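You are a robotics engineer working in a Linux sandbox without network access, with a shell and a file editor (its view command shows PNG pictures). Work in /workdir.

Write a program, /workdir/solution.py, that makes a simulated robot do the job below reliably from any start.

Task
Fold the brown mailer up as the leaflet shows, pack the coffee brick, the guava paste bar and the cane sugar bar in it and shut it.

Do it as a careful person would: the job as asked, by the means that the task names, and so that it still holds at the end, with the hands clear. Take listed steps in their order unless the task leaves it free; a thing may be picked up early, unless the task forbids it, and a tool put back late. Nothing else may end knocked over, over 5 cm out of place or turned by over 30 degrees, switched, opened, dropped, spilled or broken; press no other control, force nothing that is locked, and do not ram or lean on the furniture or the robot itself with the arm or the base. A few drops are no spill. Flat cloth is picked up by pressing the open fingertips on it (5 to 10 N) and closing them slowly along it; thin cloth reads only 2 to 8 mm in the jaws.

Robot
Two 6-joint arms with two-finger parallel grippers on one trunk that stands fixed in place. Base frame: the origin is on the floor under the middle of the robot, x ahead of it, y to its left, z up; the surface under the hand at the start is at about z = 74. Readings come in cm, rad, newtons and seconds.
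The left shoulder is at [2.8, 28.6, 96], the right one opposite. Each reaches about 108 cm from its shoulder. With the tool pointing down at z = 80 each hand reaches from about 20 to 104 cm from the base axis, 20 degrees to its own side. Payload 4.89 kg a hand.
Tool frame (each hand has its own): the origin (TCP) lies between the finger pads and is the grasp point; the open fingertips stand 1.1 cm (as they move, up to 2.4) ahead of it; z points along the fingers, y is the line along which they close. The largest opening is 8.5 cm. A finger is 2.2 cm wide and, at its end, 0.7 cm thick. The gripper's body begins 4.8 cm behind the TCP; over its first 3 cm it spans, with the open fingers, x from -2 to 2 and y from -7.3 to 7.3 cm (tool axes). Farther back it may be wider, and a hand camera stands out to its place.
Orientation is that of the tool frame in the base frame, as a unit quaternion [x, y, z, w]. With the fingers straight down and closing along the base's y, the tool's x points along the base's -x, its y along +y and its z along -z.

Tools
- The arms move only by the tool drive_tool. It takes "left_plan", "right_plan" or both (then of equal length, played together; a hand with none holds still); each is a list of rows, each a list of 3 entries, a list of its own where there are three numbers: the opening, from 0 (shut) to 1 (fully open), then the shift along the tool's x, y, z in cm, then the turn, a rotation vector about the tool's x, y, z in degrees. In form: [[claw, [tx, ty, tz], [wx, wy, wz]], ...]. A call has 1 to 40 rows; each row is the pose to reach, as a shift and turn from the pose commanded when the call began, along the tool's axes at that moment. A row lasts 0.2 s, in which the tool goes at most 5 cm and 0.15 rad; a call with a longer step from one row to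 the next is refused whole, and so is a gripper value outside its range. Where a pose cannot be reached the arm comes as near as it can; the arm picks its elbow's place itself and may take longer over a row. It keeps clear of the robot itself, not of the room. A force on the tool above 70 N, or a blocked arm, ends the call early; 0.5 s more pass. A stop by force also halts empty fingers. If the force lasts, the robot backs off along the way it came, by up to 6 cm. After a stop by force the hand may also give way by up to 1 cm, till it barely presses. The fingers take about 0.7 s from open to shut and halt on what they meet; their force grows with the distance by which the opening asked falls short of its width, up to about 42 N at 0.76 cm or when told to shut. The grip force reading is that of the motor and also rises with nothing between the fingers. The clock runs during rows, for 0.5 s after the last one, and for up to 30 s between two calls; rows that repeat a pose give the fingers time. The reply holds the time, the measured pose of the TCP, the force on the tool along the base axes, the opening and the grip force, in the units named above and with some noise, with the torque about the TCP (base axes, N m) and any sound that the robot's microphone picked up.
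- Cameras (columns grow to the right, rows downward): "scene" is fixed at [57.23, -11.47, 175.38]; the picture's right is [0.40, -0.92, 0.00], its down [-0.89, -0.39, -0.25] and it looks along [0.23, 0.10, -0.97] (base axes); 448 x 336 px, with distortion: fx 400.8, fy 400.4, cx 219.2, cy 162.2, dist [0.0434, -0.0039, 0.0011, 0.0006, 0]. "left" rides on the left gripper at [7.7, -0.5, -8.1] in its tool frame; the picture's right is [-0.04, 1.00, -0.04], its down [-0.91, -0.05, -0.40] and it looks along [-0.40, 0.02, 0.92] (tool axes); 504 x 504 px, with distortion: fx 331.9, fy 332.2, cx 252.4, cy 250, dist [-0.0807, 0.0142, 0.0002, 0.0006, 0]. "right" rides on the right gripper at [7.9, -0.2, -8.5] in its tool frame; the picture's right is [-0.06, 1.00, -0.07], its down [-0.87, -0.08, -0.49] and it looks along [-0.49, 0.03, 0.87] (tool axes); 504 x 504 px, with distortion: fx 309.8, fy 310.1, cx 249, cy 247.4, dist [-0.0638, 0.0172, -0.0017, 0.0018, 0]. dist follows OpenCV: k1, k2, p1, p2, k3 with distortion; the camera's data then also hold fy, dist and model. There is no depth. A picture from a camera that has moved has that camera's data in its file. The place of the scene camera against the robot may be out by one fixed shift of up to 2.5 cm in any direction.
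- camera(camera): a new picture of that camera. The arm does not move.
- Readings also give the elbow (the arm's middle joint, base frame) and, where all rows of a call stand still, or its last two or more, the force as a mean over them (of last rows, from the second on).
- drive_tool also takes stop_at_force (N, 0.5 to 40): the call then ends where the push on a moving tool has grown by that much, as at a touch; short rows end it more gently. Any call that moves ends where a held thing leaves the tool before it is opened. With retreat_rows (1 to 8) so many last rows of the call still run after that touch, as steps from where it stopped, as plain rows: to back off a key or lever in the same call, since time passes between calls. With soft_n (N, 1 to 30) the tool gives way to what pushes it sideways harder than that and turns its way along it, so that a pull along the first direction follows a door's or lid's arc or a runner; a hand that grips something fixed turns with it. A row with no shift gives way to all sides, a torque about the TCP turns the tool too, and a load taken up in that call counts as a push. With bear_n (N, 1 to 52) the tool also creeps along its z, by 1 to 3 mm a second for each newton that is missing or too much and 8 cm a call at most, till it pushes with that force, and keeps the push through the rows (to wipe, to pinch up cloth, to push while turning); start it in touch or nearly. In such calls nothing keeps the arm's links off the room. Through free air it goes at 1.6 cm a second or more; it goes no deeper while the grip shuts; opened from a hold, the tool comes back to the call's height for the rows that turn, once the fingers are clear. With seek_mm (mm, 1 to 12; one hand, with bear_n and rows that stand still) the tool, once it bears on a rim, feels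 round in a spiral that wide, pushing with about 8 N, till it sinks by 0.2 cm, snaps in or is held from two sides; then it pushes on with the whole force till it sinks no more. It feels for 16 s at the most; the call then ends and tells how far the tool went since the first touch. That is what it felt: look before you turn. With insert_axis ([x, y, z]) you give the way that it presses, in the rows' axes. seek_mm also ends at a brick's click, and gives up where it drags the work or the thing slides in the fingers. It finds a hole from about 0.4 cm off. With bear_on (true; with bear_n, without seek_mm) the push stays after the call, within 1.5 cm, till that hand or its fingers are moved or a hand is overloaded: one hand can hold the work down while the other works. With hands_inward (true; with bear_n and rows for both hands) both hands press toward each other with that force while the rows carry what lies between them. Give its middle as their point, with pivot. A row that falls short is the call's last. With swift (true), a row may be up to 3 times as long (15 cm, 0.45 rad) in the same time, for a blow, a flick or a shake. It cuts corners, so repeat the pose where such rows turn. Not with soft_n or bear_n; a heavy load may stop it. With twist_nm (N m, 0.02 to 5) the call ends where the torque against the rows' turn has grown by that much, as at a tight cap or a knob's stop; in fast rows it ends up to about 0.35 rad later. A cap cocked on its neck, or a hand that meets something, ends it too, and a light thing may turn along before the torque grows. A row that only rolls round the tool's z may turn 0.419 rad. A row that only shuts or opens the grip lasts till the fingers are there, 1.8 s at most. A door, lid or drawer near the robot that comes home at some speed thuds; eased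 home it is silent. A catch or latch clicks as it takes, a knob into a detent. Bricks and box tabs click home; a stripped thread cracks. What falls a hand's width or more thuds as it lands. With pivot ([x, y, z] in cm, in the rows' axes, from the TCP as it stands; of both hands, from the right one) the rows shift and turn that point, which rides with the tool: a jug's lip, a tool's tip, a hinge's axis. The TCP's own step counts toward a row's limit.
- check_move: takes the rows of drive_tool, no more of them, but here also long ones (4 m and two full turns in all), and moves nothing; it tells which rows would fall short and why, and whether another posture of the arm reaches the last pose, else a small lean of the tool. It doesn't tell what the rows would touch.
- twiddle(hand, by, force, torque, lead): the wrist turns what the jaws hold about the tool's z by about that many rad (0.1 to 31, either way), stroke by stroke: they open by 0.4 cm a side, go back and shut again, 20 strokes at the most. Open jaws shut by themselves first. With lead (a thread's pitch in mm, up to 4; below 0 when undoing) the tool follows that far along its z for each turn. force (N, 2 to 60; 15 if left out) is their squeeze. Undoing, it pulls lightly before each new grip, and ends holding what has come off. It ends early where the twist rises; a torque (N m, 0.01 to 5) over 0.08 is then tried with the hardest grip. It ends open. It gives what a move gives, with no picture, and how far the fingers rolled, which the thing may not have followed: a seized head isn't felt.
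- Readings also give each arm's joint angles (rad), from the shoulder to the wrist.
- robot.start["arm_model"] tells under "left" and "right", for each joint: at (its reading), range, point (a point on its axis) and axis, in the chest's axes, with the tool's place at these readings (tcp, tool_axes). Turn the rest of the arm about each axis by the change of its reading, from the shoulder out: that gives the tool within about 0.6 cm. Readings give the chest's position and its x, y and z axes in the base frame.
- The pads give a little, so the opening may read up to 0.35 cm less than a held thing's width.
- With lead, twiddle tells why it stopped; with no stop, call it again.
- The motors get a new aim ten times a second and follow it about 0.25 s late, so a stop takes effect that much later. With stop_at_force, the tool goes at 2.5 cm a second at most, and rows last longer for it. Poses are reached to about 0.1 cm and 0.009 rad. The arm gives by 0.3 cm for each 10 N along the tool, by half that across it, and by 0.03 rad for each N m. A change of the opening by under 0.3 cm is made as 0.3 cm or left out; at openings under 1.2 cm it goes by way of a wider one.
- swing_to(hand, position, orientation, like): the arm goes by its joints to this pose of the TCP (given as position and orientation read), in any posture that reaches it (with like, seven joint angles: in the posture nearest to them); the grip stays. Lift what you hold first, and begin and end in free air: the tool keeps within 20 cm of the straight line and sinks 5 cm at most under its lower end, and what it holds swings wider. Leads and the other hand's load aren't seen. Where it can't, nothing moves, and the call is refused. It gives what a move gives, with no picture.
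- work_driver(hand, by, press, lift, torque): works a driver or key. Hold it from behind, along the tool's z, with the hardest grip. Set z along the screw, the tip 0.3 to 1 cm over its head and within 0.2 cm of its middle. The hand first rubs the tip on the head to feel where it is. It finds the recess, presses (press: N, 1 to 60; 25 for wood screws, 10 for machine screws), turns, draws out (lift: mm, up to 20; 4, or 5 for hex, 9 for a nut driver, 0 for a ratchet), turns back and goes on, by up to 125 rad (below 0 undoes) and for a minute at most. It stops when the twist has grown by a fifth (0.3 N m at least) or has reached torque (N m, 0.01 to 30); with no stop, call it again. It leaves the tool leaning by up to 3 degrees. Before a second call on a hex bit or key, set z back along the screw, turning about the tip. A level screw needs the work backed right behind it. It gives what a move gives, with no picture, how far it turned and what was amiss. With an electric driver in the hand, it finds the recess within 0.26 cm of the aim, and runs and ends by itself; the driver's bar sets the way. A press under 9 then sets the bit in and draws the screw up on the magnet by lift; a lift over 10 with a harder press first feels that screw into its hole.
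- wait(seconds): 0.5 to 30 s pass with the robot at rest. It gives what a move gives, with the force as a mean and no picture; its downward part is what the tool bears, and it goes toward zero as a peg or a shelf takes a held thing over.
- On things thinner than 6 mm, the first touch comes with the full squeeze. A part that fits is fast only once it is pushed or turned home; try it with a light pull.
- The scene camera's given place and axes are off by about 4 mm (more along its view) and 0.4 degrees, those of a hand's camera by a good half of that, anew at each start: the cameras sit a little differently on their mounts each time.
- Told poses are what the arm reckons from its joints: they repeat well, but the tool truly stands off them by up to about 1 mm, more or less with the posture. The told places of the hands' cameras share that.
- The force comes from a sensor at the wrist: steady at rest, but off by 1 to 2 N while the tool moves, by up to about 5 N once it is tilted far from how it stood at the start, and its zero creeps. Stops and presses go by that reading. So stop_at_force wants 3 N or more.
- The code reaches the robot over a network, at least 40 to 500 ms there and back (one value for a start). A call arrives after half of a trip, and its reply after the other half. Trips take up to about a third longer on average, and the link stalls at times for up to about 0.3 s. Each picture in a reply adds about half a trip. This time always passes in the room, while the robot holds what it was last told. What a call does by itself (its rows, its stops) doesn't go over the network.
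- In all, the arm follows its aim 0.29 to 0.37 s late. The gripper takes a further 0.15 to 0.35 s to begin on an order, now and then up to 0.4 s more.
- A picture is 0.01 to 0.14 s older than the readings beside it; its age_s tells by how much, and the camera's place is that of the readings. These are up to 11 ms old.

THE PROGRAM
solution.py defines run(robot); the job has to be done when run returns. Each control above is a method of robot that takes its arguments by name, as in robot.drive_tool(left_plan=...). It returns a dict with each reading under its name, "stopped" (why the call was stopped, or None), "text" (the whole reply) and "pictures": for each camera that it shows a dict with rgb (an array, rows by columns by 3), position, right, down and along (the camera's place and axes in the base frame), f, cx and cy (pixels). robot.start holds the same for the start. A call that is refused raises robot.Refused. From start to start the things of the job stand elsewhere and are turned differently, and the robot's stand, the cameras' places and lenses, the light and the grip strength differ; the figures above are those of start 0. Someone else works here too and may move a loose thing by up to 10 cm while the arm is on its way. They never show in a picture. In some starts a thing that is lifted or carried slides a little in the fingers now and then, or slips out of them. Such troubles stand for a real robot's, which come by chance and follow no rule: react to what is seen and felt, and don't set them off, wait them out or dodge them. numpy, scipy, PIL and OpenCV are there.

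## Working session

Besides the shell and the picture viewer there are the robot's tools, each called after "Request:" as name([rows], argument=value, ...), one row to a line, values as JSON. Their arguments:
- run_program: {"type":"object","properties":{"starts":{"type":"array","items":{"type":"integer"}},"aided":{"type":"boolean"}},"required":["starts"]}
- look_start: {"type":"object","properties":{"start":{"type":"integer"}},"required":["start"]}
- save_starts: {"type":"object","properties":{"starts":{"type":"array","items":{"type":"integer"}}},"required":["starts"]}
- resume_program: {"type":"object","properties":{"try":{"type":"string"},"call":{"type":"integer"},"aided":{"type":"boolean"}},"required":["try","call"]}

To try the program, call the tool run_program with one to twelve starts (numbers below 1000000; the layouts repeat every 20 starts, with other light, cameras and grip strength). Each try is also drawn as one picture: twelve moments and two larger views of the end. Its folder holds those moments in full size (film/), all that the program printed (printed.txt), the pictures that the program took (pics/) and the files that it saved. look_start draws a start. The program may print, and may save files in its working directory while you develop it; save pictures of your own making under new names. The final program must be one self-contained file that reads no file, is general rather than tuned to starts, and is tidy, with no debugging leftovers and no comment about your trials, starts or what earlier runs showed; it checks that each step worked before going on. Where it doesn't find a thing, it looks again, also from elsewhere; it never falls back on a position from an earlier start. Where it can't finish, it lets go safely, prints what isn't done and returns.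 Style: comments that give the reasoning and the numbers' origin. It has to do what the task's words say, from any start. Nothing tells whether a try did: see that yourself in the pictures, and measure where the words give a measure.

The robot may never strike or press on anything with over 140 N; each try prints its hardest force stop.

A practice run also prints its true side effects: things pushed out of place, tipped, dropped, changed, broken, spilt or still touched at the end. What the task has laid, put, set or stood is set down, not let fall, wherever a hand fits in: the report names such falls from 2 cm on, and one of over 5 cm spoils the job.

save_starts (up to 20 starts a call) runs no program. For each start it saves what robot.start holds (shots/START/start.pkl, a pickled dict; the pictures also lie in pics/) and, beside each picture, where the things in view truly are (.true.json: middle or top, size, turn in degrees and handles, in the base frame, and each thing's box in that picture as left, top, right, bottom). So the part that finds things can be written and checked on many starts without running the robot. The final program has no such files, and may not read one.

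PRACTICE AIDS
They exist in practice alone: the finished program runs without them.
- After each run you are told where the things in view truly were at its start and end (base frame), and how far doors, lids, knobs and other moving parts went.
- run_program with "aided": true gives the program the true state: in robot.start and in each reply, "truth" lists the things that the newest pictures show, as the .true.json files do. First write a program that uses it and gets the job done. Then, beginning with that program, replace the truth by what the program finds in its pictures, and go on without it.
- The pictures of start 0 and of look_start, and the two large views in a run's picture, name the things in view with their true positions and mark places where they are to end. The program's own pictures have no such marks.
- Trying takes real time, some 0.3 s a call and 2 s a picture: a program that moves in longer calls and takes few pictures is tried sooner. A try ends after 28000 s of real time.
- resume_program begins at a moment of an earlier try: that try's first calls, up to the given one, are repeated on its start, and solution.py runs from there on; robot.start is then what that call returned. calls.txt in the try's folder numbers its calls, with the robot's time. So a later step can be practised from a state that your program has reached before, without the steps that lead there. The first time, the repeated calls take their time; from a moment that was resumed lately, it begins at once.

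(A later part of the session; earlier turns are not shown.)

```bash
cd /workdir && ls && wc -l src/*.py && cat src/a_model.py
```

```text
build.sh
dry.py
dryall.sh
e1.py
geo.py
last.sh
lib0.py
model0.py
mont.py
old
pics
runs
s1.py
s2.py
s2_038.py
shots
solution.py
src
start0
t2.py
t3.py
tab.py
v
vis0.py
  172 src/a_model.py
  222 src/b_arms.py
  695 src/d_job.py
   83 src/z_dev.py
 1172 total
"""Fold a die-cut mailer with two arms, pack three gifts in it and shut it.

Lengths are in cm, angles in degrees, forces in N.

The mailer's frame has its origin on the table under the middle of the base, x along
the base's long side, y toward the lid and z up. The blank is symmetric in x, so every
path is written for a hand on the +x side and mirrored for the other one.

Two traits of the card shape all the moves. A fresh crease is stiff up to about 25
degrees and soft once broken, and it then keeps only about 0.55 of the largest angle
it has seen. So a panel that is to stand square by itself is bent to some 160 degrees.
And the blank weighs next to nothing, so one hand holds it whenever the other pushes.
"""
import cv2
import numpy as np
from scipy.spatial.transform import Rotation

# ---------------------------------------------------------------------------- geometry

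UP = np.array([0.0, 0.0, 1.0])


def vec(*values):
    return np.array(values, float)


def sind(angle):
    return np.sin(np.radians(angle))


def cosd(angle):
    return np.cos(np.radians(angle))


def tand(angle):
    return np.tan(np.radians(angle))


def rot(degrees):
    """Matrix of a rotation vector."""
    return cv2.Rodrigues(np.radians(np.asarray(degrees, float)))[0]


def rx(angle):
    return rot((angle, 0, 0))


def ry(angle):
    return rot((0, angle, 0))


def rz(angle):
    return rot((0, 0, angle))


def wrap(angle, period=360):
    return (angle + period / 2) % period - period / 2


def sweep(first, last, step):
    """Evenly spaced values from first to last, at most step apart."""
    return np.linspace(first, last, int(np.ceil(abs(last - first) / step)) + 1)


# -------------------------------------------------------------------------- the mailer

# The die's measures on the flat blank, as the hand cameras show them.
CARD = 0.3          # thickness; the creases turn about the middle of it
WALL_Y = 5.15       # creases of the front and back walls
SIDE_X = 9.33       # creases of the outer side walls
FRONT_END = -11.68  # free edge of the front wall
LID_Y = 11.72       # crease between back wall and lid
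TUCK_Y = 21.63      # crease between lid and tuck flap
INNER_X = 16.51     # crease between a side wall's narrow top and its inner wall
FLAP_END = 22.85    # free edge of an inner wall


def die():
    """Panels, parents first: name -> (parent, point on crease, crease axis, outline).

    Side panels end in '+' or '-'. Outlines run anticlockwise, and a positive fold
    lifts a panel toward the inside of the box.
    """
    def whole(half):
        return half + [(-x, y) for x, y in half[::-1]]

    panels = {
        'base': (None, (0, 0), (1, 0), whole([(SIDE_X, -WALL_Y), (SIDE_X, WALL_Y)])),
        'front': ('base', (0, -WALL_Y), (-1, 0), whole([(9, FRONT_END), (9, -WALL_Y)])),
        'back': ('base', (0, WALL_Y), (1, 0), whole([(9, WALL_Y), (9, LID_Y)])),
        'lid': ('back', (0, LID_Y), (1, 0), whole([(8.22, LID_Y), (8.22, TUCK_Y)])),
        'tuck': ('lid', (0, TUCK_Y), (1, 0), whole(
            [(7.75, TUCK_Y), (7.75, 25.4), (7.5, 26.4), (6.75, 27.17), (5.7, 27.45)])),
    }
    ear = [(9, 5.45), (13.4, 5.5), (13.75, 5.9), (13.75, 9.85), (11.25, 11.25), (9, 11.45)]
    sides = {
        'outer': ('base', [(SIDE_X, -5.28), (15.84, -5.28), (15.84, 5.28), (SIDE_X, 5.28)]),
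        'top': ('outer', [(15.84, -4.87), (INNER_X, -4.87), (INNER_X, 4.87), (15.84, 4.87)]),
        'inner': ('top', [(INNER_X, -4.87), (FLAP_END, -4.55), (FLAP_END, 4.55), (INNER_X, 4.87)]),
        'front ear': ('front', [(x, -y) for x, y in ear[::-1]]),
        'back ear': ('back', ear),
        'wing': ('lid', [(8.22, 11.9), (9.6, 12.2), (10.9, 12.9), (12.2, 14), (13.8, 16.1),
                         (13.8, 19), (8.22, 20.9)]),
    }
    for sign, tag in ((1, '+'), (-1, '-')):
        for name, (parent, outline) in sides.items():
            panels[name + tag] = (parent + tag if parent in sides else parent,
                                  (sign * outline[0][0], 0), (0, -sign),
                                  [(sign * x, y) for x, y in outline][::sign])
    return panels


PANELS = die()


def frames(folds):
    """For each panel, the turn and shift that take it from flat to the given folds."""
    placed = {None: (np.eye(3), np.zeros(3))}
    for name, (parent, point, axis, _) in PANELS.items():
        turn, shift = placed[parent]
        angle = folds.get(name, 0)
        if angle:
            fold, pivot = rot(vec(*axis, 0) * angle), vec(*point, CARD / 2)
            turn, shift = turn @ fold, turn @ (pivot - fold @ pivot) + shift
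        placed[name] = (turn, shift)
    return placed


def spot(folds, panel, x, y, depth=0.0):
    """Where the blank's point x, y gets to; depth counts from mid-card to the inside."""
    turn, shift = frames(folds)[panel]
    return turn @ vec(x, y, CARD / 2 + depth) + shift


class Mailer:
    """What is known of the mailer: its frame in the base frame and its folds."""

    def __init__(self, origin, yaw, folds=()):
        self.origin = np.array(origin, float)
        self.yaw = yaw
        self.folds = dict.fromkeys(PANELS, 0.0)
        self.folds.update(folds)

    def to_base(self, points):
        return np.asarray(points) @ rz(self.yaw).T + self.origin

    def from_base(self, points):
        return (np.asarray(points) - self.origin) @ rz(self.yaw)

    def faces_robot(self):
        """True with the front wall toward the robot and the lid away from it."""
        return sind(self.yaw) < 0


# Usual length, width and thickness of the gifts; each may differ by some percent.
GIFTS = {'coffee brick': (8.2, 5.1, 2.0), 'guava paste bar': (7.2, 4.1, 1.7),
         'cane sugar bar': (6.6, 4.0, 1.7)}


class Gift:
    """A gift lying flat: the middle of its underside, the heading of its length, its size."""

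    def __init__(self, name, foot, yaw, size):
        self.name, self.foot, self.yaw, self.size = name, vec(*foot), yaw, vec(*size)
        self.width = size[1]

    def outline(self):
        """The corners and the middles of the sides of its top, in the base frame."""
        ring = [(1, -1), (1, 0), (1, 1), (0, 1), (-1, 1), (-1, 0), (-1, -1), (0, -1)]
        return np.array([(x / 2, y / 2, 1) for x, y in ring]) * self.size @ rz(self.yaw).T + self.foot
```

```bash
cd /workdir && cat src/b_arms.py && cat src/z_dev.py && cat build.sh
```

```text
# ---------------------------------------------------------------------------- the arms

OPEN = 8.5
# Fingers down and closing along x, the hand's camera on the front side.
DOWN = np.array([[0.0, -1, 0], [-1, 0, 0], [0, 0, -1]])
# From the arm model: upper arm and forearm add up to 81.7 cm, and the elbow stays bent.
SHOULDER = {'left': vec(6, 42, 96), 'right': vec(6, -42, 96)}
LONGEST = 80.3


class Hindered(Exception):
    """A step did not do what it should; the text says what was seen or felt."""


def tool(lean=0.0, twist=0.0, pitch=0.0):
    """Orientation with the wrist leaning out to the hand's side and pitched to the front.

    A twist of 90 puts the camera on the outer side, one of -90 on the inner side.
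    """
    return rx(pitch) @ ry(lean) @ rz(twist) @ DOWN


def ahead(gap):
    """How far the fingertips stand ahead of the TCP: they swing on 5.75 cm links,
    which gives the stated 1.1 cm when open and 2.4 cm when shut."""
    return np.sqrt(5.75 ** 2 - (gap / 2 - 0.55) ** 2) - 3.3


def contact(folds, panel, x, y, turn, gap=0.0, off=0.0):
    """Waypoint that sets the fingertip on the outside of a panel at the blank's x, y.

    The shut tips are a block of 2.2 x 1.4 cm whose corners are rounded by 0.4 cm.
    """
    out = -frames(folds)[panel][0][:, 2]
    stand = off + 0.4 + 0.7 * abs(out @ turn[:, 0]) + 0.3 * abs(out @ turn[:, 1])
    return spot(folds, panel, x, y, -CARD / 2) + out * stand + 0.4 * turn[:, 2], turn, gap


def legal_steps(first, last):
    """The poses up to last, split so that no row exceeds 5 cm or 8.6 degrees."""
    shift = last[0] - first[0]
    swing = Rotation.from_matrix(first[1].T @ last[1]).as_rotvec(degrees=True)
    count = int(max(np.linalg.norm(shift) / 4.9, np.linalg.norm(swing) / 8.4)) + 1
    return [(first[0] + shift * part, first[1] @ rot(swing * part), last[2])
            for part in np.arange(1, count + 1) / count]


class Hand:
    """One hand, steered in the mailer's frame, mirrored so that its own side is +x.

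    A waypoint is (middle of the fingertips, orientation, gap). Entries that are left
    out or None stay as they are.
    """

    def __init__(self, arms, name):
        self.arms, self.name, self.other = arms, name, None
        self.gap = min(self.width(), OPEN)
        self.tcp, self.axes = self.measured()
        self.leave = None   # while the hand holds the mailer: how to let go of it

    @property
    def side(self):
        return 1 if (self.name == 'right') == self.arms.mailer.faces_robot() else -1

    def own(self, panel):
        return panel + ('+' if self.side > 0 else '-')

    def frame(self):
        return rz(self.arms.mailer.yaw) * (self.side, 1, 1)

    def measured(self):
        reading = self.arms.reading
        return (np.array(reading[self.name + '_position']),
                Rotation.from_quat(reading[self.name + '_orientation']).as_matrix())

    def width(self):
        return self.arms.reading[self.name + '_finger_gap']

    def force(self):
        return np.array(self.arms.reading[self.name + '_ft_force']) @ self.frame()

    def from_base(self, tip, axes):
        frame = self.frame()
        return (tip - self.arms.mailer.origin) @ frame, frame.T @ axes * (1, self.side, 1)

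    def to_base(self, tip, turn):
        frame = self.frame()
        return self.arms.mailer.origin + frame @ tip, frame @ turn * (1, self.side, 1)

    def aim(self):
        """Commanded place of the fingertips and orientation."""
        return self.from_base(self.tcp + self.axes[:, 2] * ahead(self.gap), self.axes)

    def tip(self):
        """Measured place of the fingertips."""
        tcp, axes = self.measured()
        return self.from_base(tcp + axes[:, 2] * ahead(self.gap), axes)[0]

    def stretch(self, tip, axes):
        """How far a base-frame pose lies beyond the arm's reach; negative within it.

        The last two axes cross 26 cm behind the tips, 13.4 cm beside the arm's plane
        and 10 cm from the end of the forearm.
        """
        wrist = tip - 26 * axes[:, 2] - SHOULDER[self.name]
        offset = np.sign(SHOULDER[self.name][1]) * np.arcsin(min(1, 13.4 / np.hypot(*wrist[:2])))
        normal = rz(np.degrees(np.arctan2(wrist[1], wrist[0]) + offset))[:, 1]
        link = np.cross(axes[:, 2], normal)
        end = wrist - 10 * link / np.linalg.norm(link)
        return np.linalg.norm(end - normal * (end @ normal)) - LONGEST

    def eased(self, tip, axes):
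        """Lean the wrist toward the shoulder as far as it takes to reach the pose."""
        for _ in range(12):
            excess = self.stretch(tip, axes)
            if excess < 0.02:
                break
            axis = np.cross(axes[:, 2], tip - SHOULDER[self.name])
            axes = rot(axis / np.linalg.norm(axis) * min(2 * excess, 6)) @ axes
        return axes

    def poses(self, waypoints, speed):
        """Cut a path into one base-frame pose for each row of 0.2 s."""
        (tip, turn), gap = self.aim(), self.gap
        poses = [(self.tcp, self.axes, gap)]
        for waypoint in waypoints:
            goal = [now if new is None else new
                    for now, new in zip((tip, turn, gap), (*waypoint, None, None, None))]
            shift = np.asarray(goal[0], float) - tip
            swing = Rotation.from_matrix(turn.T @ goal[1]).as_rotvec(degrees=True)
            count = max(1, int(np.ceil(max(np.linalg.norm(shift) / (0.2 * speed),
                                           np.linalg.norm(swing) / 7.4) - 1e-6)))
            for part in np.arange(1, count + 1) / count:
                point, axes = self.to_base(tip + shift * part, turn @ rot(swing * part))
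                axes, opening = self.eased(point, axes), gap + (goal[2] - gap) * part
                poses += legal_steps(poses[-1], (point - axes[:, 2] * ahead(opening), axes, opening))
            tip, turn, gap = tip + shift, goal[1], goal[2]
        return poses[1:]

    def row(self, pose):
        tcp, axes, gap = pose
        swing = Rotation.from_matrix(self.axes.T @ axes).as_rotvec(degrees=True)
        return [float(np.clip(gap / OPEN, 0, 1)), ((tcp - self.tcp) @ self.axes).tolist(),
                swing.tolist()]

    def distance(self, pose):
        """How far a pose is from the commanded one, two degrees counting as 1 cm."""
        _, shift, swing = self.row(pose)
        return np.linalg.norm(shift) + np.linalg.norm(swing) / 2

    def go(self, waypoints, speed=15, **options):
        return self.arms.go({self: waypoints}, speed, **options)

    def shift(self, by, speed=15, **options):
        return self.go([(self.aim()[0] + by,)], speed, **options)

    def set_gap(self, gap):
        """Open or shut with the tips in place, and give the fingers time to get there."""
        self.go([(None, None, part) for part in sweep(self.gap, gap, 1.0)[1:]] or [()], dwell=3)

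    def bear(self, force):
        """Press straight down from about 1 cm above, and keep pressing after the call."""
        axis = (-UP @ self.axes).tolist()
        self.go([()], dwell=6, bear_n=force, insert_axis=axis, bear_on=True)

    def lift_off(self):
        """End a press. The bent arm has to relax and rise before it may move sideways."""
        self.go([(self.aim()[0] + UP * rise,) for rise in (0.2, 0.5, 1, 2)])


class Arms:
    """Plays the paths of one or both hands and keeps the newest reading."""

    def __init__(self, robot, mailer):
        self.robot, self.mailer, self.reading = robot, mailer, robot.start
        self.clicks = 0
        self.left, self.right = self.hands = Hand(self, 'left'), Hand(self, 'right')
        self.left.other, self.right.other = self.right, self.left

    def wait(self, seconds):
        self.reading = self.robot.wait(seconds=seconds)

    def go(self, paths, speed=15, dwell=0, **options):
        """Move along the waypoints in paths[hand]. True if a touch ended the move."""
        plans = {hand: hand.poses(path, speed) for hand, path in paths.items()}
        count = max(map(len, plans.values())) + dwell
        for plan in plans.values():
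            plan += plan[-1:] * (count - len(plan))
        done = 0
        while done < count:
            end = min(count, done + 40)
            rows = {hand.name + '_plan': [hand.row(pose) for pose in plan[done:end]]
                    for hand, plan in plans.items()}
            try:
                self.reading = self.robot.drive_tool(**rows, **options)
            except self.robot.Refused as refusal:
                raise Hindered(f'a move was refused ({refusal})') from None
            stopped, text = self.reading['stopped'], self.reading['text']
            self.clicks += text.count('click')
            for hand, plan in plans.items():
                hand.tcp, hand.axes, hand.gap = plan[end - 1]
            # After a stop, a press or a row that fell short, the aim is where the hand is.
            short = 'out of reach' in text
            for hand in self.hands:
                if stopped or hand in plans and (short or 'bear_n' in options):
                    hand.tcp, hand.axes = hand.measured()
            if short:
                raise Hindered('a pose was out of reach')
            if stopped and 'left the tool' in stopped:
                # This is also reported when a push ends, so carry on from the nearest
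                # row. Steps that carry something check the finger gap themselves.
                done = min(range(done, end), key=lambda row: sum(
                    hand.distance(plan[row]) for hand, plan in plans.items()))
            elif stopped:
                if 'stop_at_force' not in options or 'limit' in stopped or 'blocked' in stopped:
                    raise Hindered(stopped)
                return True
            else:
                done = end
        return False




# ======================= development only =======================
import sys, json, time, traceback, builtins
np.set_printoptions(precision=2, suppress=True, linewidth=200)
def log(*a):
    with open('log.txt','a') as f: builtins.print(*a,file=f)
NAMES={'front':'front wall','back':'back wall','lid':'lid','tuck':'tuck flap'}
for _t,_w in(('+','right'),('-','left')):
    NAMES.update({'outer'+_t:_w+' outer wall','top'+_t:_w+' wall top','inner'+_t:_w+' inner wall','front ear'+_t:_w+' front ear','back ear'+_t:_w+' back ear','wing'+_t:_w+' lid wing'})
def _where():
    f=sys._getframe(2)
    while f and type(f.f_locals.get('self')).__name__!='Job': f=f.f_back
    return '%s:%d'%(f.f_code.co_name,f.f_lineno-f.f_code.co_firstlineno) if f else '?'
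class Spy:
    def __init__(s,robot):
        s.r=robot; s.start=robot.start; s.Refused=robot.Refused; s.n=0; s.T={}; s.fresh=set(); s.pics=[]; s.count={}; s.job=None
        if 'left_position' not in s.start: s.start=s.wait(seconds=0.5)
        s.note(robot.start)
    def note(s,r):
        for t in r.get('truth') or []: s.T[t['name']]=t; s.fresh.add(t['name'])
    def wait(s,**k): s.n+=1; return s.r.wait(**k)
    def camera(s,camera):
        s.n+=1; r=s.r.camera(camera=camera); s.note(r); k=s.count[camera]=s.count.get(camera,0)+1; s.pics.append((camera,k)); return r
    def drive_tool(s,**k):
        s.n+=1; r=s.r.drive_tool(**k); a=s.job.arms; a.reading=r; o=[]
        for h in a.hands:
            if h.name+'_plan' in k or h.leave:
                tcp,ax=h.measured(); t=h.from_base(tcp+ax[:,2]*ahead(min(h.width(),8.5)),ax)[0]
                o.append('%s %.2f %.2f %.2f F %.0f %.0f %.0f g%.2f'%(h.name[0] if h.name+'_plan' in k else '('+h.name[0],*t,*h.force(),h.width()))
        x=[l[:110] for l in r['text'].split('\n') if not l.startswith(('stops so far','t:','left_','right_','chest','left joints','right joints'))]
        log('  ',s.n,_where(),*o,*(['!!']+x if x else []))
        return r
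    def truth(s):
        o={}
        if 'brown mailer' in s.fresh:
            m=s.T['brown mailer']; yaw=m['yaw']; num=den=0
            for n,p in {'left outer wall':(-9.33,0),'right outer wall':(9.33,0),'front wall':(0,-5.15),'back wall':(0,5.15)}.items():
                n='brown mailer '+n
                if n in s.fresh:
                    q=(rz(-yaw)@(np.array(s.T[n]['pivot'])-m['centre']))[:2]; num+=p[0]*q[1]-p[1]*q[0]; den+=p[0]**2+p[1]**2
            o=dict(origin=[*m['centre'][:2],m['centre'][2]-.15],yaw=yaw+(np.clip(np.degrees(num/den),-.5,.5) if den else 0),tilt=m['tilt'])
        o['folds']={k:s.T['brown mailer '+v]['now'] for k,v in NAMES.items() if 'brown mailer '+v in s.fresh}
        o['gifts']={n:{k:s.T[n][k] for k in('centre','yaw','size','tilt')} for n in GIFTS if n in s.fresh}
        return o
    def record(s,kind,before,**k):
        a=s.job.arms; t=s.truth()
        d=dict(kind=kind,n=s.n,where=_where(),pics=s.pics,truth=t,before=before,reading={q:v for q,v in a.reading.items() if q.startswith(('left_','right_','chest'))},**k)
        with open('looks.txt','a') as f: f.write(json.dumps(d,default=lambda x:np.asarray(x).tolist())+'\n')
        s.pics=[]; s.fresh=set(); return t
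def _state(m): return dict(origin=m.origin.tolist(),yaw=float(m.yaw),folds=dict(m.folds))
def _short(k): return ''.join(w[0] if ' ' in k and i==0 else w for i,w in enumerate(k.split()))
class TruthEyes:
    def __init__(s,robot,arms,mailer): s.robot,s.arms,s.mailer=robot,arms,mailer; s.seen={}
    def view(s,n): s.robot.camera(camera=n)
    def find_blank(s):
        s.robot.fresh=set(); s.view('scene'); t=s.robot.record('blank',_state(s.mailer)); s.mailer.origin=np.array(t['origin']); s.mailer.yaw=t['yaw']
    def calibrate(s,v): s.view('scene'); s.apply(s.robot.record('calibrate',_state(s.mailer)),{})
    def set_height(s,z): log('height',round(z-s.mailer.origin[2],2)); s.mailer.origin[2]=z
    def apply(s,t,e):
        m=s.mailer; o=''
        if 'origin' in t:
            o='d %.1f %.1f %.1f yaw %.1f tilt %g'%(*m.from_base(t['origin']),wrap(t['yaw']-m.yaw),t['tilt']); m.origin[:2]=t['origin'][:2]; m.yaw=t['yaw']
        m.folds.update({k:t['folds'].get(k,v) for k,v in e.items()})
        log(' L',s.robot.n,_where(),o,*['%s=%.0f'%(_short(k),v) for k,v in t['folds'].items() if k in e or abs(v-s.seen.get(k,0))>2.5])
        s.seen.update({k:v for k,v in t['folds'].items() if k in e or abs(v-s.seen.get(k,0))>2.5})
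    def look(s,e={}):
        for c in('scene','left','right'): s.view(c)
        s.apply(s.robot.record('look',_state(s.mailer),expected=e),e)
    def gift(s,n): t=s.robot.T[n]; log(' G',n,s.mailer.from_base(t['centre']),t['yaw'],t['size']); return Gift(n,(*t['centre'][:2],s.mailer.origin[2]),t['yaw'],t['size'])
    def find_gift(s,n): s.view('scene'); s.robot.record('gift',_state(s.mailer),name=n); return s.gift(n)
    def check_gift(s,h,g): s.view(h.name); s.robot.record('check',_state(s.mailer),name=g.name); return s.gift(g.name)
def run(robot):
    global Eyes
    spy=Spy(robot)
    if TRUTH: Eyes=TruthEyes
    job=spy.job=Job(spy)
    for step,*a in job.steps():
        name=' '.join([step.__name__]+[str(getattr(x,'name',x)) for x in a]); log('STEP',spy.n,name,'t=%.0f'%job.arms.reading['t'])
        try: step(*a)
        except Hindered as e:
            log('FAIL',e); print('FAIL',name,str(e)[:80]); job.eyes.look(); return
    print('done')
#!/bin/bash
cd /workdir; cat src/a_model.py src/b_arms.py $(ls src/c_eyes.py 2>/dev/null) src/d_job.py > solution.py
[ -n "$1" ] && { cat src/z_dev.py >> solution.py; echo -e "$1" >> solution.py; }
python -c "import ast;ast.parse(open('solution.py').read())"
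```

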